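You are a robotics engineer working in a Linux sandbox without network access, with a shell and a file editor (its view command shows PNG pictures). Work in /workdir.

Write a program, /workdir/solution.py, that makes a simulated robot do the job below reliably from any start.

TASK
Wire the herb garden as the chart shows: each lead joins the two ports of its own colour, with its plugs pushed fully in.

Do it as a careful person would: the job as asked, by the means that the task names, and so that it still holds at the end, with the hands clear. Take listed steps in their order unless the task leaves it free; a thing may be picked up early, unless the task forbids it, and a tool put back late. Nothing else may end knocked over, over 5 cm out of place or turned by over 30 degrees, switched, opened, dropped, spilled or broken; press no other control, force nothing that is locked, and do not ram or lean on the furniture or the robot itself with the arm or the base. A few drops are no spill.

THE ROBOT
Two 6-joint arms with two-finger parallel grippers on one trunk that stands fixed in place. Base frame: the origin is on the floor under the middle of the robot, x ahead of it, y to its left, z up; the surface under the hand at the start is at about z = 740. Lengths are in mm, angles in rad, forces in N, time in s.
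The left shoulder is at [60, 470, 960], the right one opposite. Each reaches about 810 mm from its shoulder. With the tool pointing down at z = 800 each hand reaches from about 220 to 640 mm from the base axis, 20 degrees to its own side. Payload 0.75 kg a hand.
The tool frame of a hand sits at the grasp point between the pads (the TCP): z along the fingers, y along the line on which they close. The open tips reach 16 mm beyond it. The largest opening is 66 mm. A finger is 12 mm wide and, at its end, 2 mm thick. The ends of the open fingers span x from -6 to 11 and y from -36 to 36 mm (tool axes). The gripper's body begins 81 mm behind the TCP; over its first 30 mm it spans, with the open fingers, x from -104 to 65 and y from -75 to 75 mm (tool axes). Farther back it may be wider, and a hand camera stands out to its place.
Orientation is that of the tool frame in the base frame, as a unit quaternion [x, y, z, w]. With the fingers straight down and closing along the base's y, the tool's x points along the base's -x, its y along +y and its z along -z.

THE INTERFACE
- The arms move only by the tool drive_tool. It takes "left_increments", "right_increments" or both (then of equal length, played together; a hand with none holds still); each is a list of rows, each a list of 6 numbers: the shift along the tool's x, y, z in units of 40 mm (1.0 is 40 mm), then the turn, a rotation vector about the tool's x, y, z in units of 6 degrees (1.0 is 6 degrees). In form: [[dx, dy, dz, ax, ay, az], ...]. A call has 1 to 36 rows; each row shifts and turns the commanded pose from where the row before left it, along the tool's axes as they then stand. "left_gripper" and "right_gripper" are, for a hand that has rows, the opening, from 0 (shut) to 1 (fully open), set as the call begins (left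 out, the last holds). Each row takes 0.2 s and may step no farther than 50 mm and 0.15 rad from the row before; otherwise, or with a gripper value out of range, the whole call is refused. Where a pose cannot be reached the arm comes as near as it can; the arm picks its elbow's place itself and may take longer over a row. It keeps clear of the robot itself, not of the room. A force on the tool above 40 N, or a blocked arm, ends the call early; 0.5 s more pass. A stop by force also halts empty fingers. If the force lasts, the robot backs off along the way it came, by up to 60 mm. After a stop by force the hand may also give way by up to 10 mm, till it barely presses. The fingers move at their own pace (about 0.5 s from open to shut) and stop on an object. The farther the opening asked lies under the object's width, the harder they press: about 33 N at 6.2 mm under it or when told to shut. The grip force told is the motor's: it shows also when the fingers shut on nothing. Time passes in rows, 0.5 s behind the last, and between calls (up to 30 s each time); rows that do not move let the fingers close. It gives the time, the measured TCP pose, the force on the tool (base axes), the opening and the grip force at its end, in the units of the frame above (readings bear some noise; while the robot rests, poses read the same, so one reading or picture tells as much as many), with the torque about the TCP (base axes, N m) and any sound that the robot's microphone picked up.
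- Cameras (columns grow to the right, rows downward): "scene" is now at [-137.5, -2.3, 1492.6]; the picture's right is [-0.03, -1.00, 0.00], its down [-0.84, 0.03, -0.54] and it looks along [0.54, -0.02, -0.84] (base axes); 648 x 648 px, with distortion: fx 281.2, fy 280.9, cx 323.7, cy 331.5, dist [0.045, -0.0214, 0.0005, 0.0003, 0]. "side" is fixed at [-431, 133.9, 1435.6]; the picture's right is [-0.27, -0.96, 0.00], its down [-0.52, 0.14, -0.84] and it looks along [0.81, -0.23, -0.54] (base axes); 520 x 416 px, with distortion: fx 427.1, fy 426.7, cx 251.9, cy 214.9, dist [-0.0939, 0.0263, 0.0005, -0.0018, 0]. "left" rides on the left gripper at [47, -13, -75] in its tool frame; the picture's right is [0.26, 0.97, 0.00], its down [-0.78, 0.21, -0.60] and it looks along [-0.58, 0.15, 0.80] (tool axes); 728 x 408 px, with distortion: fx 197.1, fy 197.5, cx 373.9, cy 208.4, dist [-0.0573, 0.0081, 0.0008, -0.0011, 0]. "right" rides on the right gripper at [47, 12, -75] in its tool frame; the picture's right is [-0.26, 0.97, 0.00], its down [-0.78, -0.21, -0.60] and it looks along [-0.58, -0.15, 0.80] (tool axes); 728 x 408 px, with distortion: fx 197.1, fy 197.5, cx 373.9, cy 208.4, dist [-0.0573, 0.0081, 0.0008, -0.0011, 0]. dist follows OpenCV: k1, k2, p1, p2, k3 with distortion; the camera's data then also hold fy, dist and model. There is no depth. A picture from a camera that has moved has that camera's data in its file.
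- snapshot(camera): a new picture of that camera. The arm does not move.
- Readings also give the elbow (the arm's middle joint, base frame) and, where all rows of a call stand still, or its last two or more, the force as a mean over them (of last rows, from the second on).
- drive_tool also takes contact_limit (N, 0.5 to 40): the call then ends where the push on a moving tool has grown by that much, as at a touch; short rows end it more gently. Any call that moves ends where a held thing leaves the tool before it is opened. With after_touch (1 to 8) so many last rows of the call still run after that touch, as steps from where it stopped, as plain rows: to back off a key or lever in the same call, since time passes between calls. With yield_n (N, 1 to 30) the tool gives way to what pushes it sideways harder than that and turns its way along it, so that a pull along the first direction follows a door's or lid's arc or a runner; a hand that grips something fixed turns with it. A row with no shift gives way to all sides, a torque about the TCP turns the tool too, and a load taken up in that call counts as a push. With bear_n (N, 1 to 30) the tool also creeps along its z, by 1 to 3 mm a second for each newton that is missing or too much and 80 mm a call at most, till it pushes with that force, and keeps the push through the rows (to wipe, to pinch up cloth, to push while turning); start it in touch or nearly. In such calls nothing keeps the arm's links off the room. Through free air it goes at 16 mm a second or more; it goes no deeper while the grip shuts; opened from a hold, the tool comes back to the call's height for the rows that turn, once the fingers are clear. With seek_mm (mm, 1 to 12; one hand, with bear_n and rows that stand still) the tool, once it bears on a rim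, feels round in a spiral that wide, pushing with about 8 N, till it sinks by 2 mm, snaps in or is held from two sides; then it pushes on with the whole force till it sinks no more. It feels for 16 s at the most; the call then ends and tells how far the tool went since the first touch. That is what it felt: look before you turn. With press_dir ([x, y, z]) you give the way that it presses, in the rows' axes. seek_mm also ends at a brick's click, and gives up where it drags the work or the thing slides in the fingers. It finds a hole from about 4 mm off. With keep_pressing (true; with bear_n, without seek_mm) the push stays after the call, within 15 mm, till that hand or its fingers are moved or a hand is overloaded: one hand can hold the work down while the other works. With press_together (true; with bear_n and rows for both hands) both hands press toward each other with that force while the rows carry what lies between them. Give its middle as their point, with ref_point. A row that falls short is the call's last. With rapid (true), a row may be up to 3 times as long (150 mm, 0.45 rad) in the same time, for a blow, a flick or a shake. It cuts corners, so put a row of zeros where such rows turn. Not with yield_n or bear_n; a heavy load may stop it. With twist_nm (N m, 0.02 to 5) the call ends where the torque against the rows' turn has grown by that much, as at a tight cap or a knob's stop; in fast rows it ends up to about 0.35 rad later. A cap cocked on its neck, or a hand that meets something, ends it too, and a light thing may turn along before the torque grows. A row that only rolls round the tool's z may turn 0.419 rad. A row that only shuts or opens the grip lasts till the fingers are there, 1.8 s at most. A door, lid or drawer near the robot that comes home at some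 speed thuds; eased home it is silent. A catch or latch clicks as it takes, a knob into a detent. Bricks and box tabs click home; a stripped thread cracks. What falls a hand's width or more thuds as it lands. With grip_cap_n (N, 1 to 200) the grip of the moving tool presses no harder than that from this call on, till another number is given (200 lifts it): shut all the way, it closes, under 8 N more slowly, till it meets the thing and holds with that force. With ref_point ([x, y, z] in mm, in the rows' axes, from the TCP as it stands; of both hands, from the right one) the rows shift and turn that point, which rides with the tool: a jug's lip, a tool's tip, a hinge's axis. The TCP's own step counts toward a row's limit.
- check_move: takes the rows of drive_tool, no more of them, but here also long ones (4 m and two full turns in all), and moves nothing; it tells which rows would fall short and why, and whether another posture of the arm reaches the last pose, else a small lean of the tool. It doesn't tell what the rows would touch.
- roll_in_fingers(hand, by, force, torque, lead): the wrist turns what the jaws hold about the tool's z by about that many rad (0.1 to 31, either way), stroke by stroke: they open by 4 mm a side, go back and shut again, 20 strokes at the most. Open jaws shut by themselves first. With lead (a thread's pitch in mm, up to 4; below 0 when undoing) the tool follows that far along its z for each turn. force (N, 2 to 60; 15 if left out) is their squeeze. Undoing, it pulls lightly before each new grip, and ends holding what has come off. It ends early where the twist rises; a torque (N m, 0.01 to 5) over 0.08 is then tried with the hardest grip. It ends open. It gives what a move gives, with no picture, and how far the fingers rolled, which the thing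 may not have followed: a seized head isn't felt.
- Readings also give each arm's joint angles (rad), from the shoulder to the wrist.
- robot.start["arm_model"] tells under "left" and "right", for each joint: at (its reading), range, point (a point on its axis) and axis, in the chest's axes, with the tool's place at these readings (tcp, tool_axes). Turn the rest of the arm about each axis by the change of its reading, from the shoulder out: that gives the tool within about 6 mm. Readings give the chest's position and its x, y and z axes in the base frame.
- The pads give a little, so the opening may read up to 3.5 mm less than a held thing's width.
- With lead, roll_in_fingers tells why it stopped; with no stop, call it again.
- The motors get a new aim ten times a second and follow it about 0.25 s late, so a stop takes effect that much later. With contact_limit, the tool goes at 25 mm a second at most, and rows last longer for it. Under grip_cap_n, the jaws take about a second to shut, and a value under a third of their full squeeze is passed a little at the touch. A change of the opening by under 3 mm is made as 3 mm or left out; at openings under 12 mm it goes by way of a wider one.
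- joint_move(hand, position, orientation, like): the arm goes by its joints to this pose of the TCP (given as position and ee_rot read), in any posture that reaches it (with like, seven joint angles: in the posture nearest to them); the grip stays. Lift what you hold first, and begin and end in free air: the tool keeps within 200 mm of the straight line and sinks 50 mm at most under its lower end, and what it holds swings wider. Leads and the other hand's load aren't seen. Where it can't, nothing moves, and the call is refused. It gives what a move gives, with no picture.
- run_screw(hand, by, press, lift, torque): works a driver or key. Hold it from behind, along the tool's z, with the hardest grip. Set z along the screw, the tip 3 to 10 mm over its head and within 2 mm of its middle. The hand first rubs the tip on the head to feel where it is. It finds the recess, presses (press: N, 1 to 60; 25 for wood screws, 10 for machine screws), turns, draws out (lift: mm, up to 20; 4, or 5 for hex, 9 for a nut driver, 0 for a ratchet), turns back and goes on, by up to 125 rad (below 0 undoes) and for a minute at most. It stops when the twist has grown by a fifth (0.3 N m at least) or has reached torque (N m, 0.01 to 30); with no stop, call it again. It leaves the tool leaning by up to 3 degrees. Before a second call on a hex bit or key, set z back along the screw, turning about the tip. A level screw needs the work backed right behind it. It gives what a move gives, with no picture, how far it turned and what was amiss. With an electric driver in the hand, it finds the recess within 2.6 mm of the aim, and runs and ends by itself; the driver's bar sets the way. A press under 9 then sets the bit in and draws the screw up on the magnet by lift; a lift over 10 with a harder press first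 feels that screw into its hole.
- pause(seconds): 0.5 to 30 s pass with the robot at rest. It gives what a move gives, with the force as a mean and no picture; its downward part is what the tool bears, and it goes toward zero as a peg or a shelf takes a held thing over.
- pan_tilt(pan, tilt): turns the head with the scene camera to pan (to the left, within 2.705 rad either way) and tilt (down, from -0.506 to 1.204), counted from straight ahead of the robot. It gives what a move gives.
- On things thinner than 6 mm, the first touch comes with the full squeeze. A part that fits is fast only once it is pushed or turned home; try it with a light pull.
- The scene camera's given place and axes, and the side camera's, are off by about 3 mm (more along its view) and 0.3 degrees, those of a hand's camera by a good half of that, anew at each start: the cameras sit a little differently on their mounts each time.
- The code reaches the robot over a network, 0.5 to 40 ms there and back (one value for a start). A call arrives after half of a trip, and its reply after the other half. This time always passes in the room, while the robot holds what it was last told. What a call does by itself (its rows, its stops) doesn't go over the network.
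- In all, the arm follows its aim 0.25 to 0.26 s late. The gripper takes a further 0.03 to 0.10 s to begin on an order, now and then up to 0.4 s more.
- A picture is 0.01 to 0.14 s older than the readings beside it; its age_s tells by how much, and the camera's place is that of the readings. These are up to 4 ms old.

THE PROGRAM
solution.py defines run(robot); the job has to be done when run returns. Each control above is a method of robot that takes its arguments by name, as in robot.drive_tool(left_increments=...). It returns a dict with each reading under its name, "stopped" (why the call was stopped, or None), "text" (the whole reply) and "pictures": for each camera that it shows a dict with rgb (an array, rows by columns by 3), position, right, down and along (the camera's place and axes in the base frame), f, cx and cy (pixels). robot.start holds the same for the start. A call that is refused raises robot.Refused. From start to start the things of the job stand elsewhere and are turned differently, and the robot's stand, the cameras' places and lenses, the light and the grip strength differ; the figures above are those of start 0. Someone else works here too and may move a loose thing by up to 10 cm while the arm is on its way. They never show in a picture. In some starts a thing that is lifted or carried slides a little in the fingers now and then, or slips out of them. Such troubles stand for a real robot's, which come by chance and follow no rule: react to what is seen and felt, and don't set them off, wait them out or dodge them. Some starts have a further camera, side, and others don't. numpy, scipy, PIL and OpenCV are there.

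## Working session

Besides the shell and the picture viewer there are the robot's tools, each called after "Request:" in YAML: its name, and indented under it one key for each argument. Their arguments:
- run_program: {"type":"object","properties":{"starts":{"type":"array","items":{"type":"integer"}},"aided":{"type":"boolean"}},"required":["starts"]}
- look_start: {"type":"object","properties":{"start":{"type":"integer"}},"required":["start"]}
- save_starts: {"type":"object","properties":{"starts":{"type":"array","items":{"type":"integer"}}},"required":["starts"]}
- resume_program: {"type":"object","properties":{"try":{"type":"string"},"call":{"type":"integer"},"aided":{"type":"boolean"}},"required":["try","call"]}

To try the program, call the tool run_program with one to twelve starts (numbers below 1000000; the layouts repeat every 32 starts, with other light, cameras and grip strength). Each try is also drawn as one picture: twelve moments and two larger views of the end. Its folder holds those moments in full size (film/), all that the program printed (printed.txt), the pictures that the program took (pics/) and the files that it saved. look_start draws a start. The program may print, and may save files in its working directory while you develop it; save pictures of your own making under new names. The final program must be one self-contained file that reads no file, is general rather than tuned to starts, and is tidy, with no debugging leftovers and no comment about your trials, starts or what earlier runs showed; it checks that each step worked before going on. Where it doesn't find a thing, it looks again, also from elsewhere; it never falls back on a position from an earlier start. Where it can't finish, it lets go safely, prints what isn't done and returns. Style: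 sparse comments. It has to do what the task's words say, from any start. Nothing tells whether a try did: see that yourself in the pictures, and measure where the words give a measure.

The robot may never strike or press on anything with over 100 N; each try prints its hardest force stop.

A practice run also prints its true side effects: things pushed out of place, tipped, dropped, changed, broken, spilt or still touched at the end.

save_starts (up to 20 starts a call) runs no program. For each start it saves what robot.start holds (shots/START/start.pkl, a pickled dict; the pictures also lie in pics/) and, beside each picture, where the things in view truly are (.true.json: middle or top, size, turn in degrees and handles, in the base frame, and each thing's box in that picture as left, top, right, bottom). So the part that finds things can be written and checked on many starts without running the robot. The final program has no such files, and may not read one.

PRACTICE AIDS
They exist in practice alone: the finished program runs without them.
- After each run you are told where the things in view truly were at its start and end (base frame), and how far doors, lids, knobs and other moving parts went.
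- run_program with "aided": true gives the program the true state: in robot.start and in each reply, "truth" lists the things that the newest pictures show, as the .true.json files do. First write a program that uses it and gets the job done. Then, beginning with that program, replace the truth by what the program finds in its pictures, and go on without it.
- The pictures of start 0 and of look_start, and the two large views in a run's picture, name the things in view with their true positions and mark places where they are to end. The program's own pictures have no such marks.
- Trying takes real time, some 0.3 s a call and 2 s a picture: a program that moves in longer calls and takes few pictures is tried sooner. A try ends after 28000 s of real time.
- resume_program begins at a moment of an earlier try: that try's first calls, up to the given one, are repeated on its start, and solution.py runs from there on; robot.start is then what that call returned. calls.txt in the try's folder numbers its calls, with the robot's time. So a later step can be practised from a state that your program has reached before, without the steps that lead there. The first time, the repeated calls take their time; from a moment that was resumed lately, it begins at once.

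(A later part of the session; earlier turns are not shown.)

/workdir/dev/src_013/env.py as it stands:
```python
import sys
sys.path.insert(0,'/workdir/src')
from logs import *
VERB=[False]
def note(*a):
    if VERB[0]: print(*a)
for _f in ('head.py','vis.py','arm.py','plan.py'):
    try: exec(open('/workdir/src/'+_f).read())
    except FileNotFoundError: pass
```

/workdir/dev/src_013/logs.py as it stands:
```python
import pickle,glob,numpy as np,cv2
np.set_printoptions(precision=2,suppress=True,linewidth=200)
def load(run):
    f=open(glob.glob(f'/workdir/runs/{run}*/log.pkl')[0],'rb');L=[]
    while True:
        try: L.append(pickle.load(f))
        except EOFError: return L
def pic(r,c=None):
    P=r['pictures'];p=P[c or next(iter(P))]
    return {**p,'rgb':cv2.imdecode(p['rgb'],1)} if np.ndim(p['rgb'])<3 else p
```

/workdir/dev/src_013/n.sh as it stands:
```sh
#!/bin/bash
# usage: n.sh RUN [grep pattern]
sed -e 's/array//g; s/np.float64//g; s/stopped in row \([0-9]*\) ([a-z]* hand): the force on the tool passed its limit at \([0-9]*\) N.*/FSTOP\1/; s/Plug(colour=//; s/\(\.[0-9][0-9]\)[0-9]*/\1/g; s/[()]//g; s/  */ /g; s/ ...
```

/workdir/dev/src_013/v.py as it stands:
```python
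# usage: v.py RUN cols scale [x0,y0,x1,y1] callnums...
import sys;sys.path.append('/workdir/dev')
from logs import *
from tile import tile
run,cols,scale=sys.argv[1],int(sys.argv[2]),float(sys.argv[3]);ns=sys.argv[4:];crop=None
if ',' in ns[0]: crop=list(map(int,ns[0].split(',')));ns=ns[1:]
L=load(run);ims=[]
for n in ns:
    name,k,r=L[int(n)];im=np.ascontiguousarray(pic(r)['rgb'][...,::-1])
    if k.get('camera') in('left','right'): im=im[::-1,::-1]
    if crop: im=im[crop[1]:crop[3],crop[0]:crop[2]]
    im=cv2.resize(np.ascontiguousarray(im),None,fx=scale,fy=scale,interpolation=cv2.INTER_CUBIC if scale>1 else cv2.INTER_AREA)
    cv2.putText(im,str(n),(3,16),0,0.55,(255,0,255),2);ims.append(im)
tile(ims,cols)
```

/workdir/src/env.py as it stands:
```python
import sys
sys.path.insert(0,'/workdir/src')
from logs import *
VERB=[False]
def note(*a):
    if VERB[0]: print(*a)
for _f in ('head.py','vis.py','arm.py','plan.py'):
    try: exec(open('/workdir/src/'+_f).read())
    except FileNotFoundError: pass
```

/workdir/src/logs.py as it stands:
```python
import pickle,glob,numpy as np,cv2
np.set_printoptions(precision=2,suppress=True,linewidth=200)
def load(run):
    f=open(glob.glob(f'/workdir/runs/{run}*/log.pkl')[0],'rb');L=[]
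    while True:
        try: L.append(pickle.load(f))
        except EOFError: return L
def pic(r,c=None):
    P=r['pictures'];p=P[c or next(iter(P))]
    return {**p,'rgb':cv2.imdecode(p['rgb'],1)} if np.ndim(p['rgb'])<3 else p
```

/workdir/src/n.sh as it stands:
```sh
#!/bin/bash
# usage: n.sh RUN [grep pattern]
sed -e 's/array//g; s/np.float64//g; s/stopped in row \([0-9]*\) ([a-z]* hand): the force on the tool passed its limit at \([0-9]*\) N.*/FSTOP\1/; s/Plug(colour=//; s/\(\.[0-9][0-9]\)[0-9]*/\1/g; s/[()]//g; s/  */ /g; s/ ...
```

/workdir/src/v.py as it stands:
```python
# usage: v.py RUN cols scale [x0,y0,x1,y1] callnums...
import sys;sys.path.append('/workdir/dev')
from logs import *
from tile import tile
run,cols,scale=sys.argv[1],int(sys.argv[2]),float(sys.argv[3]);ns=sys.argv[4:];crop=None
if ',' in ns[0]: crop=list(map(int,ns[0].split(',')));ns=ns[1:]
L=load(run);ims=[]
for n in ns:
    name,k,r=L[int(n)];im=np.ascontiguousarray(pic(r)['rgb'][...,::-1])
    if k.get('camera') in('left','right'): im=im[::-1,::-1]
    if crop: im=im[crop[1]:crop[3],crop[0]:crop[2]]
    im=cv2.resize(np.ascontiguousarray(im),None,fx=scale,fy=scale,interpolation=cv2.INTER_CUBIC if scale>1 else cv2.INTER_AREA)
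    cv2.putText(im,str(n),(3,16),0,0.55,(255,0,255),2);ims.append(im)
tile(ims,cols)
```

View /workdir/dev/v.png

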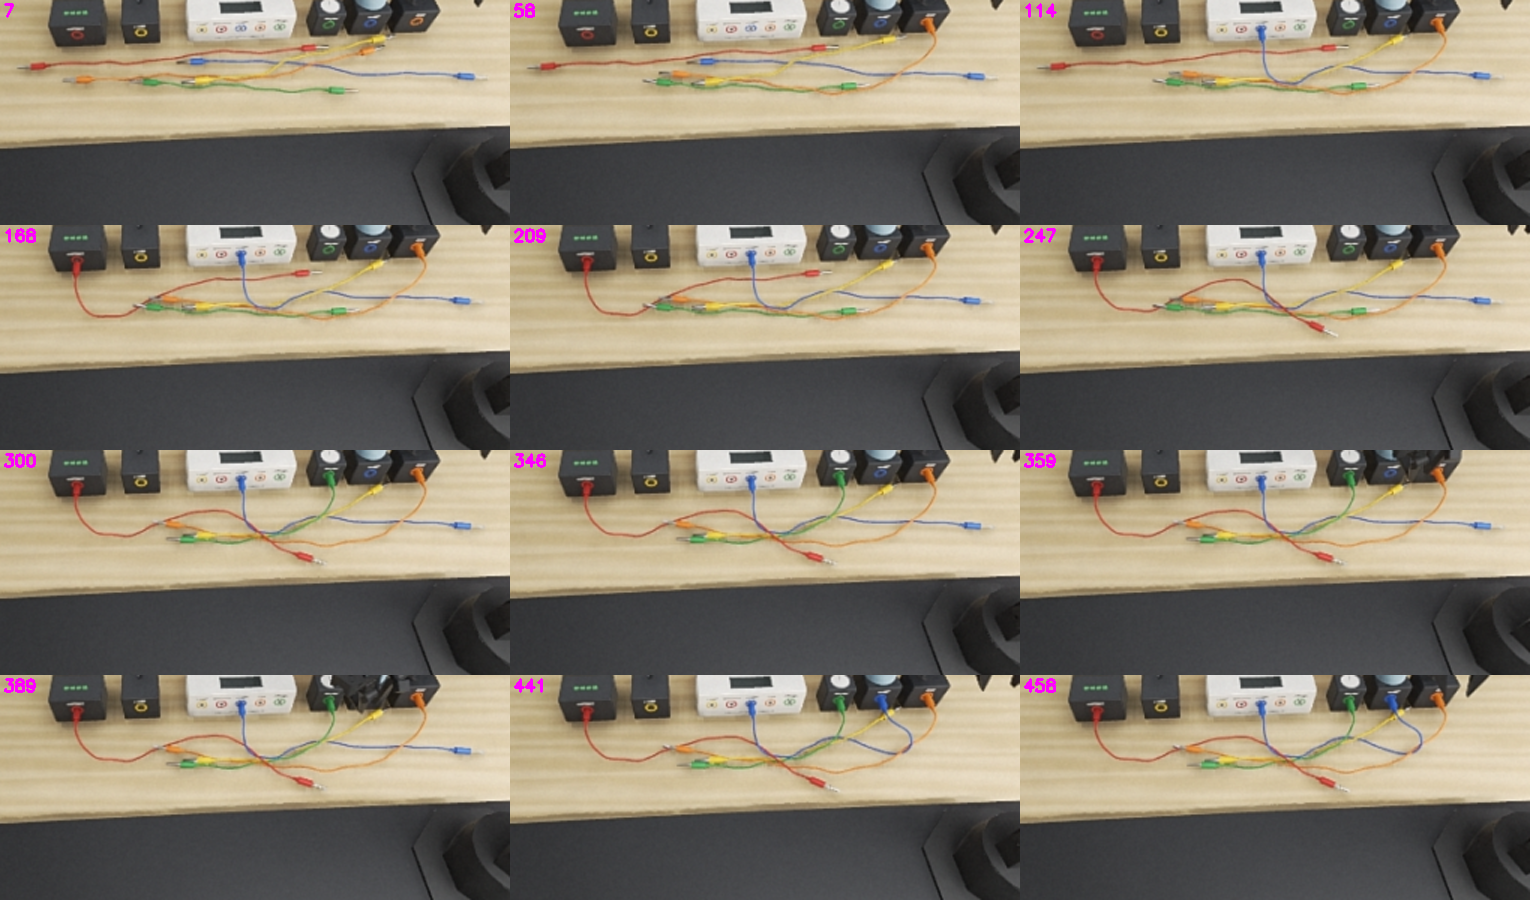

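```bash
cd /workdir/src; python3 - <<'E'
from env import *
L=load('020_start10')
for n in range(300,392):
    name,k,r=L[n]
    if 'right_position' in r:
        t=r['text']
        print(n,name,len(k.get('right_increments',[])),np.round(r['right_position']),np.round(r['right_joint angles'],2),r['stopped'],[l[:150] for l in t.split('\n') if 'reach' in l or 'short' in l or 'postur' in l])
    elif name=='check_move': print(n,name,r['text'][:400])
E
./n.sh 020_start10 '.' | sed -n "/^MOVE 'yellow/,\$p" | head -30 | cut -c1-200
```

```text
301 drive_tool 29 [ 337. -470.  828.] [-0.1  -0.07  0.    2.79  2.51  0.24 -1.55] None []
302 drive_tool 4 [ 394. -471.  824.] [-0.08  0.08  0.    2.6   2.45  0.2  -1.46] None []
304 drive_tool 4 [ 413. -460.  794.] [ 0.01  0.25  0.    2.54  3.01  0.27 -1.9 ] None []
306 drive_tool 2 [ 418. -459.  785.] [ 0.01  0.29  0.    2.52  3.04  0.3  -1.91] None ['right hand out of reach, approached as far as the arm can: row 2 (row 2: joint 4 at its end (1 is at the shoulder); short by 8.0 mm and 0.017 rad)']
307 joint_move 0 [ 419. -459.  785.] [ 0.01  0.29  0.    2.52  3.04  0.3  -1.91] None []
309 check_move right hand would fall short: row 1 (row 1: joint 4 at its end (1 is at the shoulder); short by 10.0 mm and 0.017 rad; another posture of the arm reaches the last pose)
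310 drive_tool 5 [ 336. -458.  827.] [ 0.03 -0.07  0.    2.8   3.04  0.21 -1.89] None []
311 drive_tool 3 [ 335. -457.  856.] [ 0.04 -0.23  0.    2.77  2.95  0.02 -1.79] None ["right hand out of reach, approached as far as the arm can: row 3 (row 3: the arm can't take that pose from this posture; short by 12.0 mm and 0.0 rad)"]
312 joint_move 0 [ 335. -458.  856.] [ 0.04 -0.23  0.    2.77  2.9   0.02 -1.75] None []
313 drive_tool 32 [ 289. -485. 1030.] [-0.04 -0.28  0.    1.98 -0.03  1.65 -0.05] None []
314 joint_move 0 [ 289. -485. 1030.] [-0.04 -0.28  0.    1.98 -0.04  1.65 -0.04] None []
316 drive_tool 29 [ 336. -470.  827.] [-0.1  -0.06  0.    2.79  2.51  0.24 -1.55] None []
317 drive_tool 4 [ 392. -470.  821.] [-0.07  0.09  0.    2.6   2.49  0.2  -1.5 ] None []
319 drive_tool 4 [ 412. -461.  793.] [ 0.    0.25  0.    2.54  3.    0.29 -1.89] None []
321 drive_tool 2 [ 419. -459.  784.] [ 0.02  0.3   0.    2.52  3.05  0.31 -1.91] None ['right hand out of reach, approached as far as the arm can: row 2 (row 2: joint 4 at its end (1 is at the shoulder); short by 9.0 mm and 0.017 rad)']
322 joint_move 0 [ 418. -459.  784.] [ 0.02  0.3   0.    2.52  3.05  0.31 -1.92] None []
324 check_move right hand would fall short: row 1 (row 1: joint 4 at its end (1 is at the shoulder); short by 18.0 mm and 0.017 rad; another posture of the arm reaches the last pose)
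325 drive_tool 5 [ 337. -458.  827.] [ 0.03 -0.07  0.    2.8   3.04  0.22 -1.89] None []
326 drive_tool 3 [ 337. -458.  861.] [ 0.04 -0.25  0.    2.77  2.97  0.01 -1.8 ] None ["right hand out of reach, approached as far as the arm can: row 3 (row 3: the arm can't take that pose from this posture; short by 9.0 mm and 0.0 rad)"]
327 joint_move 0 [ 336. -458.  860.] [ 0.04 -0.25  0.    2.77  2.96  0.   -1.79] None []
328 drive_tool 36 [ 334. -461.  866.] [ 0.03 -0.29  0.    2.8   3.03  0.05 -1.73] None ['right hand out of reach, approached as far as the arm can: row 3 (row 3: joint 4 at its end (1 is at the shoulder); short by 3.0 mm and 0.087 rad)']
329 joint_move 0 [ 333. -461.  866.] [ 0.03 -0.29  0.    2.8   3.03  0.05 -1.73] None []
330 joint_move 0 [ 333. -461.  866.] [ 0.03 -0.29  0.    2.8   3.03  0.05 -1.73] None []
332 drive_tool 6 [ 337. -471.  828.] [-0.1  -0.07  0.    2.79  2.52  0.23 -1.56] None []
333 drive_tool 4 [ 393. -470.  823.] [-0.07  0.09  0.    2.6   2.5   0.2  -1.52] None []
335 drive_tool 4 [ 414. -462.  793.] [ 0.    0.25  0.    2.54  2.99  0.28 -1.88] None []
337 drive_tool 2 [ 418. -460.  784.] [ 0.01  0.29  0.    2.52  3.05  0.3  -1.91] None ['right hand out of reach, approached as far as the arm can: row 2 (row 2: joint 4 at its end (1 is at the shoulder); short by 10.0 mm and 0.017 rad)']
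338 joint_move 0 [ 418. -460.  784.] [ 0.01  0.3   0.    2.52  3.05  0.3  -1.91] None []
340 check_move right hand would fall short: row 1 (row 1: joint 4 at its end (1 is at the shoulder); short by 19.0 mm and 0.035 rad; another posture of the arm reaches the last pose)
341 drive_tool 5 [ 336. -460.  828.] [ 0.02 -0.08  0.    2.8   3.03  0.22 -1.89] None []
342 drive_tool 2 [ 337. -460.  870.] [ 0.04 -0.29  0.    2.76  2.84 -0.04 -1.68] None []
343 drive_tool 18 [ 292. -482. 1020.] [ 0.02 -0.32  0.    2.04  3.06 -1.56 -3.06] None ['right hand out of reach, approached as far as the arm can: row 18 (row 18: joint 4, 6 at its end (1 is at the shoulder); short by 10.0 mm and 0.122 ra']
344 joint_move 0 [ 293. -482. 1020.] [ 0.01 -0.32  0.    2.04  3.06 -1.56 -3.06] None []
345 joint_move 0 [ 293. -483. 1020.] [ 0.01 -0.32  0.    2.04  3.06 -1.56 -3.06] None []
347 drive_tool 17 [ 296. -447. 1006.] [ 0.16 -0.29  0.    2.07  3.06 -1.51 -3.06] None ['right hand out of reach, approached as far as the arm can: row 3 (row 3: joint 4, 6 at its end (1 is at the shoulder); short by 15.0 mm and 0.087 rad)']
348 joint_move 0 [ 296. -447. 1006.] [ 0.16 -0.29  0.    2.07  3.06 -1.51 -3.06] None []
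349 drive_tool 32 [ 306. -388.  980.] [ 0.38 -0.22  0.    2.09  3.06 -1.38 -3.01] None ['right hand out of reach, approached as far as the arm can: row 5 (row 5: joint 4 at its end (1 is at the shoulder); short by 9.0 mm and 0.052 rad)']
350 joint_move 0 [ 306. -388.  979.] [ 0.38 -0.22  0.    2.09  3.06 -1.38 -3.  ] None []
352 drive_tool 36 [ 320. -289.  935.] [ 0.66 -0.03  0.    2.04  3.06 -1.16 -2.98] None ['right hand out of reach, approached as far as the arm can: row 12 (row 12: joint 4 at its end (1 is at the shoulder); short by 10.0 mm and 0.052 rad)']
353 joint_move 0 [ 320. -289.  935.] [ 0.66 -0.03  0.    2.04  3.06 -1.16 -2.98] None []
355 drive_tool 1 [ 320. -289.  935.] [ 0.66 -0.03  0.    2.04  3.06 -1.16 -2.98] None []
356 drive_tool 8 [ 307. -362.  971.] [ 0.47 -0.18  0.    2.08  3.06 -1.35 -3.04] None ['right hand out of reach, approached as far as the arm can: row 4 (row 4: joint 4, 6 at its end (1 is at the shoulder); short by 26.0 mm and 0.07 rad)']
357 joint_move 0 [ 307. -362.  971.] [ 0.47 -0.18  0.    2.08  3.06 -1.35 -3.04] None []
358 joint_move 0 [ 307. -362.  971.] [ 0.47 -0.18  0.    2.08  3.06 -1.35 -3.04] None []
360 drive_tool 10 [ 308. -327.  956.] [ 0.58 -0.11  0.    2.06  3.06 -1.29 -3.05] None ['right hand out of reach, approached as far as the arm can: row 2 (row 2: joint 4, 6 at its end (1 is at the shoulder); short by 37.0 mm and 0.14 rad)']
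361 joint_move 0 [ 309. -327.  956.] [ 0.58 -0.11  0.    2.06  3.06 -1.29 -3.05] None []
362 drive_tool 23 [ 320. -257.  929.] [ 0.73  0.04  0.    1.98  3.06 -1.16 -3.06] None ['right hand out of reach, approached as far as the arm can: row 6 (row 6: joint 4, 6 at its end (1 is at the shoulder); short by 14.0 mm and 0.07 rad)']
363 joint_move 0 [ 321. -256.  929.] [ 0.73  0.04  0.    1.98  3.06 -1.15 -3.06] None []
365 drive_tool 1 [ 320. -257.  929.] [ 0.73  0.04  0.    1.98  3.06 -1.15 -3.06] None []
366 drive_tool 9 [ 316. -290.  944.] [ 0.66 -0.03  0.    2.01  3.06 -1.23 -3.06] None ['right hand out of reach, approached as far as the arm can: row 2 (row 2: joint 4, 6 at its end (1 is at the shoulder); short by 20.0 mm and 0.035 rad)']
367 joint_move 0 [ 316. -290.  944.] [ 0.66 -0.03  0.    2.01  3.06 -1.23 -3.06] None []
368 joint_move 0 [ 316. -290.  944.] [ 0.66 -0.03  0.    2.01  3.06 -1.23 -3.06] None []
370 drive_tool 10 [ 314. -288.  944.] [ 0.67 -0.03  0.    2.01  3.06 -1.23 -3.06] None ['right hand out of reach, approached as far as the arm can: row 1 (row 1: joint 4, 6 at its end (1 is at the shoulder); short by 22.0 mm and 0.105 rad)']
371 joint_move 0 [ 314. -287.  944.] [ 0.67 -0.03  0.    2.01  3.06 -1.23 -3.06] None []
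372 drive_tool 16 [ 314. -281.  941.] [ 0.69 -0.02  0.    2.01  3.06 -1.21 -3.06] None ['right hand out of reach, approached as far as the arm can: row 1 (row 1: joint 4, 6 at its end (1 is at the shoulder); short by 9.0 mm and 0.035 rad)']
373 joint_move 0 [ 314. -281.  941.] [ 0.69 -0.02  0.    2.01  3.06 -1.21 -3.06] None []
375 drive_tool 1 [ 314. -281.  941.] [ 0.69 -0.02  0.    2.01  3.06 -1.21 -3.06] None []
376 drive_tool 9 [ 308. -324.  961.] [ 0.59 -0.11  0.    2.04  3.06 -1.31 -3.06] None ['right hand out of reach, approached as far as the arm can: row 3 (row 3: joint 4, 6 at its end (1 is at the shoulder); short by 26.0 mm and 0.052 rad)']
377 joint_move 0 [ 308. -324.  961.] [ 0.58 -0.11  0.    2.04  3.06 -1.31 -3.06] None []
378 joint_move 0 [ 308. -324.  961.] [ 0.58 -0.11  0.    2.04  3.06 -1.31 -3.06] None []
380 drive_tool 9 [ 308. -308.  955.] [ 0.63 -0.08  0.    2.03  3.06 -1.29 -3.06] None ['right hand out of reach, approached as far as the arm can: row 1 (row 1: joint 4, 6 at its end (1 is at the shoulder); short by 19.0 mm and 0.07 rad)']
381 joint_move 0 [ 308. -308.  955.] [ 0.63 -0.08  0.    2.03  3.06 -1.29 -3.06] None []
382 drive_tool 22 [ 315. -260.  935.] [ 0.73  0.02  0.    1.98  3.06 -1.19 -3.06] None ['right hand out of reach, approached as far as the arm can: row 4 (row 4: joint 4, 6 at its end (1 is at the shoulder); short by 6.0 mm and 0.035 rad)']
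383 joint_move 0 [ 315. -260.  935.] [ 0.73  0.02  0.    1.98  3.06 -1.19 -3.06] None []
385 drive_tool 1 [ 315. -260.  935.] [ 0.73  0.02  0.    1.98  3.06 -1.19 -3.06] None []
386 drive_tool 9 [ 307. -316.  959.] [ 0.61 -0.1   0.    2.03  3.06 -1.31 -3.06] None ['right hand out of reach, approached as far as the arm can: row 3 (row 3: joint 4, 6 at its end (1 is at the shoulder); short by 20.0 mm and 0.035 rad)']
387 joint_move 0 [ 307. -316.  959.] [ 0.61 -0.1   0.    2.03  3.06 -1.31 -3.06] None []
388 joint_move 0 [ 307. -316.  958.] [ 0.61 -0.1   0.    2.03  3.06 -1.31 -3.06] None []
390 drive_tool 18 [ 337. -430.  828.] [ 0.5   0.02  0.    2.65  1.79 -0.52 -1.52] None []
391 drive_tool 4 [ 382. -431.  809.] [ 0.4   0.19  0.    2.51  1.67 -0.47 -1.48] None []
MOVE 'yellow', centre=[448.5, -458. , 747. ], yaw=5.31, dip=0.0 right [15. 34. 0.] t 427.40
 track [-1. -0.8 0.6] [-2.2 5.1 -0.6 1. -0.7 2. ] [-9.7 0. 1.9]
 pic 303 right
 lying 1.30 [436. -445. 747.] 300.00 [438.5, -446.2, 743.9], [0.5, -0.9, -0.1], 0.85
 track [0.6 0.8 0.2] [-2.2 5.1 1. -0.4 -0.2 2. ] [-7.3 -1.4 6.5]
 pic 305 right
 lying 1.30 [439. -448.7 743.9] 300.00 [438.2, -448. , 744.3], [0.5, -0.9, -0. ], 0.90
 CUT right None ['right hand out of reach, approached as far as the arm can: row 2 row 2: joint 4 at its end 1 is at the shoulder; short by 8.0 mm and 0.01 rad']
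 pic 308 right
 lying 1.30 [438.2 -449.5 744.3] 300.00 [437.8, -448.3, 744.5], [0.5, -0.9, -0. ], 0.84
 fingers blocked 0.00 at 0 11.00 11.00 covered 0.00 dip 2.96
 FAIL yellow cramped
 track [-1.4 1.3 -1.1] [-2.2 4.6 1. -0.4 -0.2 1.3] [8.7 -2.2 -9.6]
 CUT right None ["right hand out of reach, approached as far as the arm can: row 3 row 3: the arm can't take that pose from this posture; short by 12.0 mm and 0.0 rad"]
 pic 315 scene
 red [0.87, [279.5, -263.5], 245] [451, 200, 782, 177, 272, -267, 747, 70]
 orange [1.09, [372.5, -0.5], 75, 0.48, [329., -185.], 70] [369, 10, 747, 77, 451, -530, 782, 176]
 yellow [1.0, [341.5, -67.5], 85, 1.0, [448.5, -458. ], 305, 0.58, [334.5, -160. ], 265] [337, -52, 747, 87, 440, -457, 747, 118]
 green [0.93, [333., -30.], 81] [328, -18, 747, 86, 451, -340, 782, 2]
 blue [0.37, [339. , -601.5], 275] [451, -150, 782, 179, 332, -604, 747, 87]
 options [150, 'yellow', -458, 'M', 330, 'orange', 0, 'M', 520, 'yellow', -68, 'M', 545, 'blue', -602, 'P', 606, 'orange', 0, 'P', 624, 'green', -30, 'P']
MOVE 'yellow', centre=[448.5, -458. , 747. ], yaw=5.31, dip=0.0 right [15. 34. 0.] t 450.70
 track [-2.4 0.5 -1.8] [-2.2 4.6 -0.3 -1.8 -0.6 1.3] [-9.2 0.1 3.2]
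 pic 318 right
 lying 1.30 [436. -445. 747.] 300.00 [438.9, -446.4, 743.5], [0.5, -0.9, -0.1], 0.85
 track [-1. -0.1 -0.5] [-2.2 4.6 -1.2 -1.5 -0.7 1.3] [-8.9 -0.2 6.8]
 pic 320 right
 lying 1.30 [439.4 -447.4 743.5] 300.00 [438.6, -448. , 743.8], [0.5, -0.9, -0. ], 0.89
 CUT right None ['right hand out of reach, approached as far as the arm can: row 2 row 2: joint 4 at its end 1 is at the shoulder; short by 9.0 mm and 0.01 rad']
 pic 323 right
```

```bash
cd /workdir/src; ns=$(./n.sh 020_start9 'pic.*scene' | awk '{print $2}' | sed -n '2,13p' | tr '\n' ' '); python3 v.py 020_start9 3 1.5 170,240,510,390 $ns; ./n.sh 020_start9 'options|spot' | head -14; python3 -c "
from env import *
L=load('020_start9');print(np.round(L[0][2]['arm_model']['right']['range'],2))"
```

```text
 options [35, 'yellow', 156, 'P', 45, 'red', 355, 'P', 100, 'red', -224, 'M', 281, 'blue', 186, 'P', 328, 'blue', -360, 'P', 330, 'blue', -360, 'M']
 options [44, 'red', 356, 'P', 100, 'red', -224, 'M', 284, 'blue', 188, 'P', 328, 'blue', -360, 'P', 330, 'blue', -360, 'M', 350, 'orange', -360, 'P']
 options [28, 'blue', -360, 'P', 100, 'red', -154, 'M', 282, 'blue', 186, 'P', 330, 'blue', -360, 'M', 350, 'orange', -358, 'P', 520, 'orange', 252, 'M']
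 options [50, 'orange', -361, 'P', 100, 'red', -154, 'M', 520, 'orange', 254, 'M', 520, 'green', -104, 'M', 520, 'green', 250, 'M', 802, 'blue', 187, 'P']
 options [100, 'red', -156, 'M', 520, 'green', -104, 'M', 520, 'green', 250, 'M', 660, 'orange', 160, 'P', 786, 'blue', 186, 'P', 900, 'orange', 160, 'M']
 spot 4.45, 'red', centre=[424., -100., 747.], yaw=-1.17, dip=0.0
 options [520, 'green', 256, 'M', 520, 'green', -104, 'M', 652, 'orange', 162, 'P', 686, 'red', -108, 'P', 782, 'blue', 186, 'P', 860, 'red', -108, 'M']
 spot 17.17, 'green', centre=[456., 40., 747.], yaw=0.39, dip=0.0
 options [-11, 'green', 44, 'P', 75, 'green', -190, 'P', 664, 'orange', 162, 'P', 726, 'red', -110, 'P', 786, 'yellow', -94, 'P', 796, 'blue', 186, 'P']
 options [446, 'orange', 162, 'P', 590, 'blue', 186, 'P', 726, 'red', -110, 'P', 782, 'yellow', -94, 'P', 900, 'red', -110, 'M', 900, 'orange', 162, 'M']
 options [488, 'blue', 186, 'P', 518, 'red', -108, 'P', 539, 'yellow', -87, 'P', 900, 'red', -108, 'M', 900, 'yellow', -87, 'M', 900, 'blue', 186, 'M']
 options [244, 'red', -113, 'P', 347, 'yellow', -96, 'P', 900, 'red', -113, 'M', 900, 'yellow', -96, 'M']
 options [211, 'yellow', -86, 'P', 900, 'yellow', -86, 'M']
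 options []
[[-3.05  3.05]
 [-1.82  1.22]
 [ 0.    0.  ]
 [ 0.03  3.11]
 [-3.05  3.05]
 [-1.83  2.2 ]
 [-3.05  3.05]]
```

View /workdir/dev/v.png

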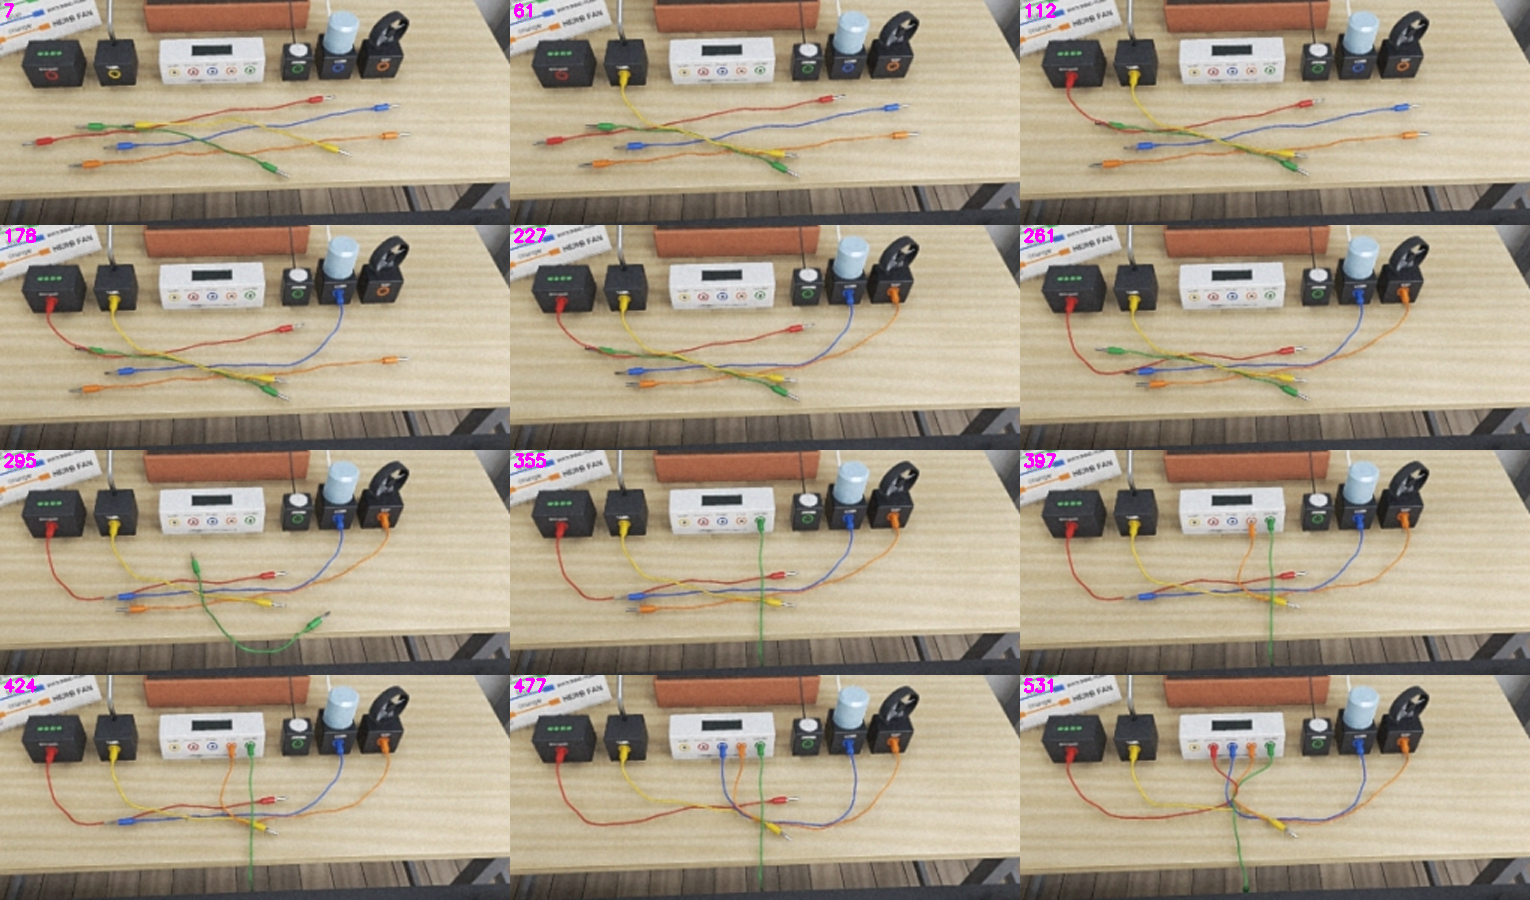

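```bash
cd /workdir/src; cat p1.py; python3 p1.py 020_start6 020_start11 020_start8 | cut -c1-330
```

```text
import sys,re,glob
for run in sys.argv[1:]:
    print('==',run)
    cur=None
    for l in open(glob.glob(f'/workdir/runs/{run}*/notes.txt')[0]):
        l=l.replace('array','').replace('np.float64','')
        if l.startswith('PLUG'): 
            m=re.search(r"colour='(\w+)'.*\) (left|right) \[(.*?)\] \[(.*?)\]",l);head=f"{m[1][:3]} {m[2][0]} {re.sub(' +',' ',m[3])} y{m[4].split()[1]}";tr=[]
        elif l.strip().startswith('held ('):
            held=re.findall(r'-?[\d.]+',l)[:4]
        elif 'push F' in l:
            m=re.search(r'F (\S+) \S+ d (\S+) .*(True|False) \[\((\d+)',l)
            if m: tr.append(f"{int(m[4])%50}{'*' if m[3]=='True' else ''}")
            last=m
        elif 'RESULT' in l:
            print(head,'h',*held,'|',' '.join(tr[:22]),'F',last[1],'d',last[2],'gap',l.split()[2]);tr=[]
== 020_start6
ora r 30. 0. 18. y-478. h 1.4 -1.9 16.1 26.8 | 35 38 40 42 45 49 1* 1* 1* F 12.00 d 33.39 gap 1.52
gre r 30. -8. 0. y-286. h -0.5 -2.3 21.9 27.5 | 34 38 40 41 42 45 48 1* 1* 1* F 15.00 d 36.27 gap 0.82
red l 30. 0. 0. y252. h -1.7 0.7 15.6 28.5 | 31 32 32 33 34 35 38 41 44 48 0* 0* 1* F 21.00 d 41.19 gap 1.94
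yel l 30. 0. 0. y116. h -2.4 0.2 15.9 29.8 | 36 39 41 42 45 47 0* 1* 1* F 12.00 d 29.56 gap 2.05
blu r  30. 0. -12. y-376. h 2.9 -1.9 16. 30.7 | 34 39 41 44 48 1* 1* 1* F 12.00 d 33.23 gap 0.26
ora r 30. 0. 0. y-138. h 5.5 -1.9 15.4 29.0 | 35 39 41 42 46 0* 1* 1* F 15.00 d 32.16 gap 0.70
red r 30. 0. 18. y-56. h -0.9 -1.5 17.8 29.8 | 37 39 40 41 41 43 46 48 1* 1* 1* F 18.00 d 34.43 gap 0.29
blu r 30. -8. 6. y-98. h 4.1 -2.1 17.8 28.0 | 33 37 39 40 41 41 43 45 47 49 0* 0* F 18.00 d 35.54 gap 0.97
yel r 30. 0. 18. y-14. h -3.8 -2.4 21.6 27.5 | 35 39 41 43 46 1* 1* 1* F 15.00 d 33.11 gap 1.19
gre r 30. 0. 0. y-180. h 3.5 -2.2 14.4 28.2 | 33 37 39 39 40 41 42 44 48 1* 1* 1* F 21.00 d 34.45 gap 0.51
== 020_start11
red l 30. 0. 6. y300. h -1.1 -0.5 17.1 29.5 | 32 35 38 40 41 43 45 48 1* 1* 1* F 12.00 d 35.02 gap 0.34
yel l  25. -15. 0. y166. h -5.6 -1.2 17.3 26.2 | 35 39 40 40 41 42 44 46 48 0* 1* 1* F 15.00 d 39.12 gap 1.77
ora r  30. 0. -18. y-432. h 1. -3.3 17.2 30.5 | 33 38 41 42 43 47 0* 1* 1* F 9.00 d 34.89 gap 2.47
blu r 30. 0. 18. y-52. h 5.9 -3.2 20.5 29.8 | 32 37 39 40 40 41 43 46 49 49 49 49 49 49 49 49 49 49 F 33 d 35.62 gap 1.39
gre r 30. 0. 0. y-240. h 1.7 -3.4 21.4 29.5 | 34 38 40 41 41 42 44 46 47 49 0* 0* F 15.00 d 39.47 gap 1.73
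blu r 30. 0. -6. y-330. h 3.3 -3.3 16.3 31.3 | 36 40 42 44 47 49 1* 1* 1* F 12.00 d 31.58 gap -0.11
ora r 30. 0. 6. y-94. h 1.6 -3.8 19.7 23.7 | 32 36 39 39 40 41 43 46 49* 1* 1* F 18.00 d 33.35 gap 0.31
red r 30. 0. 18. y-10. h -0.5 -3.3 22.9 29.0 | 31 35 38 39 40 42 45 46 48 1* 1* 1* F 15.00 d 39.97 gap -0.04
yel l  30. 0. -18. y36. h 1.1 -1.1 11.2 38.0 | 33 35 38 39 41 43 48 1* 1* 1* F 18.00 d 31.33 gap 1.32
gre r 30. 0. 0. y-134. h 2.6 -3.4 12.1 27.5 | 32 36 39 40 41 43 44 47 49 49* F 12.00 d 34.76 gap 0.70
== 020_start8
yel l 25. -8. 0. y166. h -1.3 0.4 17.2 23.2 | 33 37 39 40 41 43 45 48 1* 1* 1* F 18.00 d 35.65 gap 0.56
red l 30. -8. 6. y302. h 0.6 0.8 16.4 30.5 | 37 39 41 42 43 45 46 48 49 1* 1* 1* F 15.00 d 34.39 gap 1.01
ora r  30. 0. -12. y-424. h -0.2 -0.7 21. 26.8 | 34 38 41 42 44 46 48 0* 1* 1* F 12.00 d 32.69 gap 1.36
blu r  30. -15. 18. y-46. h 8. -0.6 20.7 27.8 | 32 38 40 41 42 44 46 49 49 49 49 49 49 49 49 49 49 49 49 F 33 d 33.97 gap 1.47
ora r 30. 0. 6. y-90. h 2.1 -0.8 19.5 28.0 | 32 36 39 39 40 41 42 45 49 1* 1* 1* F 18.00 d 36.02 gap 0.68
red r 30. 15. 18. y-4. h 0.2 -0.5 22.4 28.2 | 33 36 39 39 40 41 42 43 45 47 0* 1* 1* F 21.00 d 38.24 gap 0.65
gre r 30. 0. 0. y-236. h 0.8 -0.4 18.4 28.5 | 34 39 40 41 43 46 0* 1* 1* F 15.00 d 32.09 gap 0.53
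yel l  37. 0. -18. y36. h 1.6 0.3 14.4 36.8 | 32 36 39 40 42 44 49 1* 1* 1* F 12.00 d 35.88 gap 1.36
blu r 30. 0. -6. y-324. h 4.9 -0.6 21. 28.5 | 33 38 40 42 44 46 0* 1* 1* F 9.00 d 35.03 gap 0.76
```

```bash
cd /workdir/src; ./n.sh 020_start11 '.' | sed -n "/^PLUG 'blue/,/RESULT/p" | grep -vE 'track|pic|down|ring|skew' | head -42 | cut -c1-170
```

```text
PLUG 'blue', centre=[314.5, 53.5, 747. ], yaw=1.67, dip=0.0 right [30. 0. 18.] [506. -52. 782.] 0.00 t 237.10
 mouth [501.3 -39. 780.6] [-4.7 13. -1.4]
 lying 1.30 [312.5 59. 747. ] 94.58 [312.8, 63.6, 740.9], [-0.1, 1. , -0. ], 0.90
 lying 1.30 [308.8 67.1 740.9] 94.58 [310.1, 64.8, 740.7], [-0.1, 1. , -0. ], 0.90
 lying 1.30 [308.6 70.8 740.7] 95.83 [309.4, 66.2, 740. ], [-0.1, 1. , 0. ], 0.89
 fingers blocked 1.76 at 0 12.50 11.00 covered 0.00 dip 0.28
 touch [-4.5 -2.6 -4.8] [-0.1 0.2 -3.6]
 shut 12.30 [4.5 0. 23.1]
 held fit 1.19 [5.9, -3. , 19.9], [-0.9, 0. , 0.5], 0.51
 held [5.8, -3. , 19.7], 30.5 12.30 [316, 62, 812, 173, 89] [4.5 0. 23.1] 30.00
 aim -26 [1.1 0.8 0.7] [0. 0. 0.] [-5.2 -6.5 5.8] [447, -49, 784, 91, 90]
 aim -12 [0.9 -1.6 -0. ] [0. -0.5 -0.4] [-9. -11.7 4.2] [460, -52, 781, 92, 90]
 held fit 1.01 [6. , -3.2, 20.6], [-0.9, 0. , 0.5], 0.37
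 held [5.9, -3.2, 20.5], 29.8 12.30 [460, -52, 781, 92, 90] [5.8 -3. 19.7] 30.25
 aim -3 [0.4 -1.2 -0.3] [0. 0.5 -0.4] [-8.5 -12.2 3.8] [468, -51, 781, 92, 90]
 aim 8 [0.4 -0.6 -0.3] [0. 1.2 -0.2] [-9.6 -12.9 4.7] [479, -50, 781, 87, 91]
 push F 6.00 21.57 d 12.76 g 4.38 [0.1 -1.2] [-4.7 2.3 4.7] False [482, -50, 781, 76, 93]
 push F 6.00 21.57 d 17.85 g 5.09 [-0.1 -0.5] [-9.3 -1.8 6.7] False [487, -50, 781, 79, 92]
 push F 6.00 21.57 d 20.67 g 2.82 [-0.3 -0.7] [-18.7 -13.3 9. ] False [489, -50, 781, 82, 91]
 push F 6.00 21.57 d 22.27 g 1.60 [-0.6 -1.2] [-15.6 -7. 9.4] False [490, -50, 782, 82, 91]
 push F 9.00 21.57 d 23.32 g 1.06 [-0.1 -1.2] [-17.9 -10.6 7.4] False [490, -50, 782, 84, 91]
 push F 12.00 21.57 d 24.67 g 1.35 [-0.2 -1.4] [-19.7 -11.2 6.4] False [491, -50, 782, 84, 91]
 push F 15.00 21.57 d 27.77 g 3.10 [-0.4 -1.4] [-21.7 -10.5 5.7] False [493, -50, 782, 85, 91]
 push F 15.00 21.57 d 32.42 g 4.65 [-0.3 -1.6] [-20.2 -5.7 7.2] False [496, -50, 782, 85, 91]
 push F 15.00 21.57 d 35.93 g 3.51 [-0.9 -1.5] [-24.1 -9.4 6.6] False [499, -50, 782, 91, 90]
 push F 15.00 21.57 d 36.23 g 0.30 [-0.9 -1.8] [-29.3 -13.6 11.9] False [499, -50, 782, 89, 90]
 push F 18.00 21.57 d 36.19 g -0.04 [-0.8 -1.7] [-30.1 -11.4 13.2] False [499, -50, 782, 89, 90]
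 push F 21.00 21.57 d 36.29 g 0.10 [-0.8 -1.6] [-30.9 -9. 12.6] False [499, -50, 782, 89, 90]
 push F 24.00 21.57 d 36.17 g -0.12 [-0.9 -1.2] [-33.7 -14.1 10.1] False [499, -50, 782, 90, 90]
 push F 27.00 21.57 d 36.34 g 0.17 [-1.2 -1.2] [-34. -14. 11.5] False [499, -50, 782, 91, 90]
 push F 30.00 21.57 d 36.17 g -0.16 [-0.9 -1. ] [-30.6 -11.9 10.2] False [499, -50, 782, 90, 90]
 push F 33.00 21.57 d 36.13 g -0.05 [-1. -0.7] [-34.8 -14.3 10.7] False [499, -50, 782, 90, 90]
 CUT right FSTOP1
 push F 33 21.57 d 35.53 g -0.59 [-0.7 -0.2] [-3.4 -4.6 -2.8] False [499, -50, 782, 91, 90]
 CUT right FSTOP10
 push F 33 21.57 d 35.62 g 0.08 [-0.8 0. ] [-4.6 -5.6 -1.9] False [499, -50, 782, 91, 90]
 relaxed [-3.5 -4.1 -3.9] [499, -50, 782, 91, 90]
 arch 0.41 [501.8 -41. 781.5]
 seated 1.5, 0, -2 0.80 [487.4, -40.6, 781. ], [1., -0., -0.], 0.78
 RESULT blue 1.39 True [499, -50, 782, 91, 90] t 327.60
PLUG 'blue', centre=[329. , -446.5, 747. ], yaw=4.79, dip=0.0 right [30. 0. -6.] [506. -330. 782.] 0.00 t 548.30
 mouth [506.8 -320.4 779.6] [0.8 9.6 -2.4]
```

```bash
cd /workdir/src; a=$(./n.sh 020_start11 '.' | sed -n "/^PLUG 'blue/,/RESULT/p" | grep 'pic' | head -8 | tail -3 | awk '{print $2}' | tr '\n' ' '); python3 v.py 020_start11 3 2.2 250,90,480,330 $a; echo $a
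```

```text
192 197 224
```

View /workdir/dev/v.png

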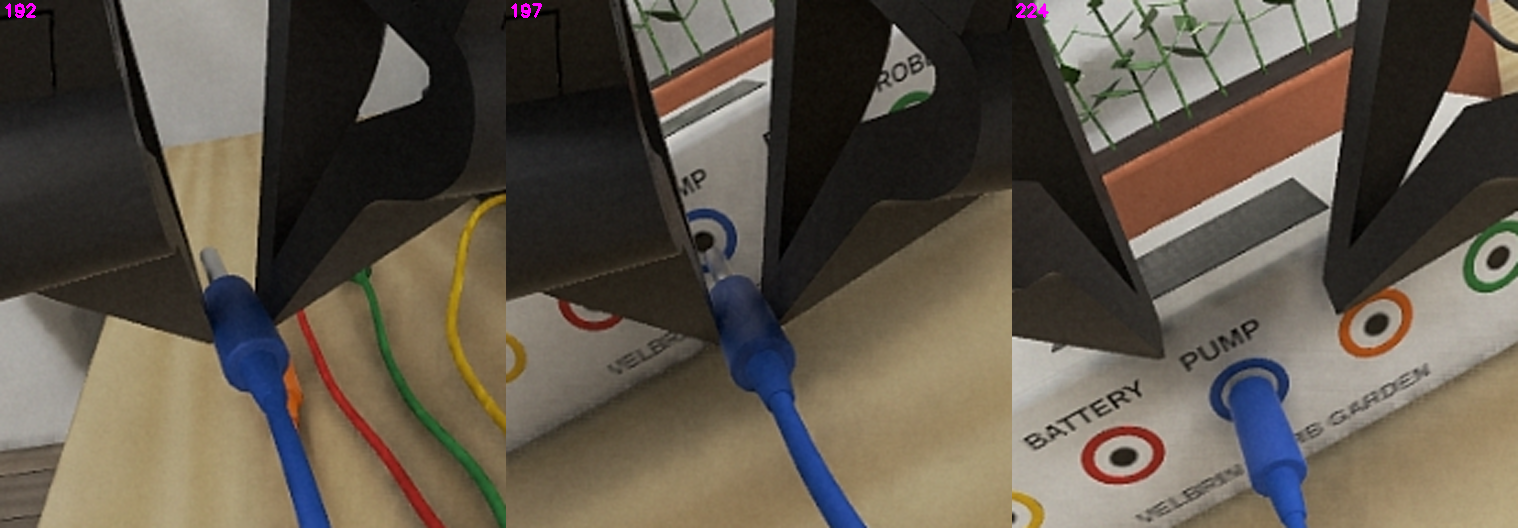

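```bash
cd /workdir/src; W=200 ./n.sh 020_start8 'options' | head -9; for s in 5 6 11; do echo == $s; W=150 ./n.sh 020_start$s 'PLUG|MOVE|FAIL|VISIT|SEARCH|TROUBLE' | sed 's/centre=//; s/, dip=0.0//; s/ , 747. //; s/ 782\.//'; done; ./n.sh 020_start6 CUT | cut -c1-60 | sort | uniq -c | sort -rn | head -5
```

```text
 options [30, 'yellow', 92, 'P', 34, 'red', 375, 'P', 62, 'orange', -255, 'P', 77, 'blue', 60, 'P', 245, 'blue', -484, 'P', 330, 'red', -204, 'M']
 options [34, 'red', 375, 'P', 62, 'orange', -255, 'P', 81, 'blue', 62, 'P', 248, 'blue', -485, 'P', 330, 'red', -204, 'M', 330, 'blue', 62, 'M']
 options [62, 'orange', -255, 'P', 78, 'blue', 60, 'P', 248, 'blue', -485, 'P', 330, 'red', -188, 'M', 330, 'blue', 60, 'M', 342, 'green', -192, 'P']
 options [80, 'blue', 62, 'P', 245, 'blue', -484, 'P', 330, 'red', -192, 'M', 330, 'blue', 62, 'M', 342, 'green', -192, 'P', 462, 'orange', 98, 'P']
 options [260, 'orange', 98, 'P', 330, 'red', -188, 'M', 342, 'green', -191, 'P', 520, 'green', 186, 'M', 524, 'red', -188, 'P', 812, 'blue', -488, 'P']
 options [318, 'red', -188, 'P', 330, 'red', -188, 'M', 342, 'green', -191, 'P', 520, 'yellow', -156, 'P', 520, 'green', 186, 'M', 729, 'blue', -486, 'P']
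 options [42, 'green', -191, 'P', 485, 'yellow', -158, 'P', 520, 'green', 186, 'M', 728, 'blue', -488, 'P', 900, 'yellow', -158, 'M', 900, 'green', -191, 'M']
 options [475, 'yellow', -154, 'P', 494, 'blue', -486, 'P', 592, 'green', 80, 'P', 900, 'yellow', -154, 'M', 900, 'green', 80, 'M', 900, 'blue', -486, 'M']
 options [289, 'blue', -273, 'P', 900, 'blue', -273, 'M']
== 5
PLUG 'red', [448.5, 291.5, 747. ], yaw=1.49 left [30. -8. 6.] [514. 304.] 3.07 t 8.50
PLUG 'yellow', [404.5, 125.5, 747. ], yaw=1.57 left [30. 0. 0.] [514. 168.] 0.00 t 85.00
PLUG 'blue', [469. , -420.5, 747. ], yaw=4.97 right [30. 15. -6.] [514. -330.] 5.76 t 157.70
PLUG 'green', [365. , -125.5, 747. ], yaw=4.71 right [30. 0. 0.] [514. -238.] 0.00 t 227.60
PLUG 'orange', [356.5, -393.5, 747. ], yaw=4.79 right [30. 0. -12.] [514. -430.] 0.00 t 299.70
PLUG 'orange', [329.5, 101.], yaw=1.57 right [30. 0. 12.] [514. -88.] 0.00 t 370.20
MOVE 'yellow', [400.5, -159.5, 747. ], yaw=5.13 right [15. 0. 0.] t 459.60
PLUG 'yellow', [359., -82., 747.], yaw=5.23 left [30. 0. -18.] [514. 36.] 0.00 t 508.80
PLUG 'blue', [330.5, 127.], yaw=1.93 right [37. 0. 12.] [514. -48.] 0.55 t 585.00
PLUG 'red', [386.5, -206.5, 747. ], yaw=4.79 right [37. 0. 18.] [514. -4.] 0.00 t 670.00
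PLUG 'green', [365.5, 89.5, 747. ], yaw=1.75 right [30. 0. 0.] [514. -130.] 0.00 t 751.50
== 6
PLUG 'orange', [278.5, -346.], yaw=4.55 right [30. 0. 18.] [504. -478.] 0.00 t 7.50
MOVE 'red', [481., 307., 747.], yaw=1.57 left [0. -26. 0.] t 93.50
MOVE 'red', [476.5, -251.5, 747. ], yaw=4.71 right [-15. 26. 0.] t 141.70
PLUG 'green', [357. , -150.5, 747. ], yaw=4.18 right [30. -8. 0.] [504. -286.] 3.07 t 184.10
PLUG 'red', [383.5, 237.], yaw=1.75 left [30. 0. 0.] [504. 252.] 0.00 t 260.40
MOVE 'yellow', [451. , 16.5, 747. ], yaw=1.49 left [0. -18. 0.] t 340.60
PLUG 'yellow', [311. , 101.5, 747. ], yaw=1.65 left [30. 0. 0.] [504. 116.] 0.00 t 389.10
PLUG 'blue', [362.5, -428.], yaw=4.81 right [30. 0. -12.] [504. -376.] 0.00 t 460.70
PLUG 'orange', [323., 46., 747.], yaw=1.38 right [30. 0. 0.] [504. -138.] 0.00 t 528.10
PLUG 'red', [317.5, -239.], yaw=4.45 right [30. 0. 18.] [504. -56.] 0.00 t 600.50
PLUG 'blue', [383., 104., 747.], yaw=1.83 right [30. -8. 6.] [504. -98.] 3.54 t 679.20
PLUG 'yellow', [397., -204., 747.], yaw=4.87 right [30. 0. 18.] [504. -14.] 0.00 t 761.70
PLUG 'green', [387., 11., 747.], yaw=1.57 right [30. 0. 0.] [504. -180.] 0.00 t 838.50
 FAIL green no entry
PLUG 'green', [361.5, 18.], yaw=1.73 right [30. 0. 0.] [504. -180.] 0.00 t 938.10
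== 11
PLUG 'red', [411.5, 320.5, 747. ], yaw=1.73 left [30. 0. 6.] [506. 300.] 0.00 t 7.70
PLUG 'yellow', [403., 72., 747.], yaw=1.65 left [25. -15. 0.] [506. 166.] 8.50 t 86.70
PLUG 'orange', [365., -432., 747.], yaw=4.79 right [30. 0. -18.] [506. -432.] 0.00 t 167.40
PLUG 'blue', [314.5, 53.5, 747. ], yaw=1.67 right [30. 0. 18.] [506. -52.] 0.00 t 237.10
MOVE 'yellow', [418.5, -177.], yaw=5.05 right [15. 0. 0.] t 335.60
 FAIL yellow missed
MOVE 'yellow', [418.5, -175.], yaw=5.05 right [15. 0. 0.] t 361.90
 FAIL yellow missed
MOVE 'yellow', [418.5, -174.], yaw=5.05 right [15. 0. 0.] t 388.00
MOVE 'red', [447. , -171.5, 747. ], yaw=4.97 right [15. 10. 0.] t 430.60
PLUG 'green', [358.5, -188.], yaw=4.63 right [30. 0. 0.] [506. -240.] 0.00 t 471.00
PLUG 'blue', [329. , -446.5, 747. ], yaw=4.79 right [30. 0. -6.] [506. -330.] 0.00 t 548.30
PLUG 'orange', [329. , 104.5, 747. ], yaw=1.57 right [30. 0. 6.] [506. -94.] 0.00 t 617.70
PLUG 'red', [401., -138., 747.], yaw=5.23 right [30. 0. 18.] [506. -10.] 0.00 t 714.00
MOVE 'yellow', [369.5, -148.], yaw=3.92 right [0. -10. 0.] t 787.70
PLUG 'yellow', [317.5, -113.5, 747. ], yaw=4.29 left [30. 0. -18.] [506. 36.] 0.90 t 831.40
PLUG 'green', [403., 72., 747.], yaw=1.49 right [30. 0. 0.] [506. -134.] 0.00 t 913.30
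 FAIL green no entry
PLUG 'green', [439. , 56.5, 747. ], yaw=0.96 right [37. 0. 0.] [506. -134.] 5.39 t 967.00
 FAIL green no entry
PLUG 'green', [369., -34., 747.], yaw=1.30 right [30. 0. 0.] [506. -134.] 0.00 t 1075.20
     13  CUT right FSTOP4
      4  CUT right FSTOP5
      3  CUT right FSTOP3
      2  CUT right None ["right hand out of reach, approached as far
      2  CUT right FSTOP6
```

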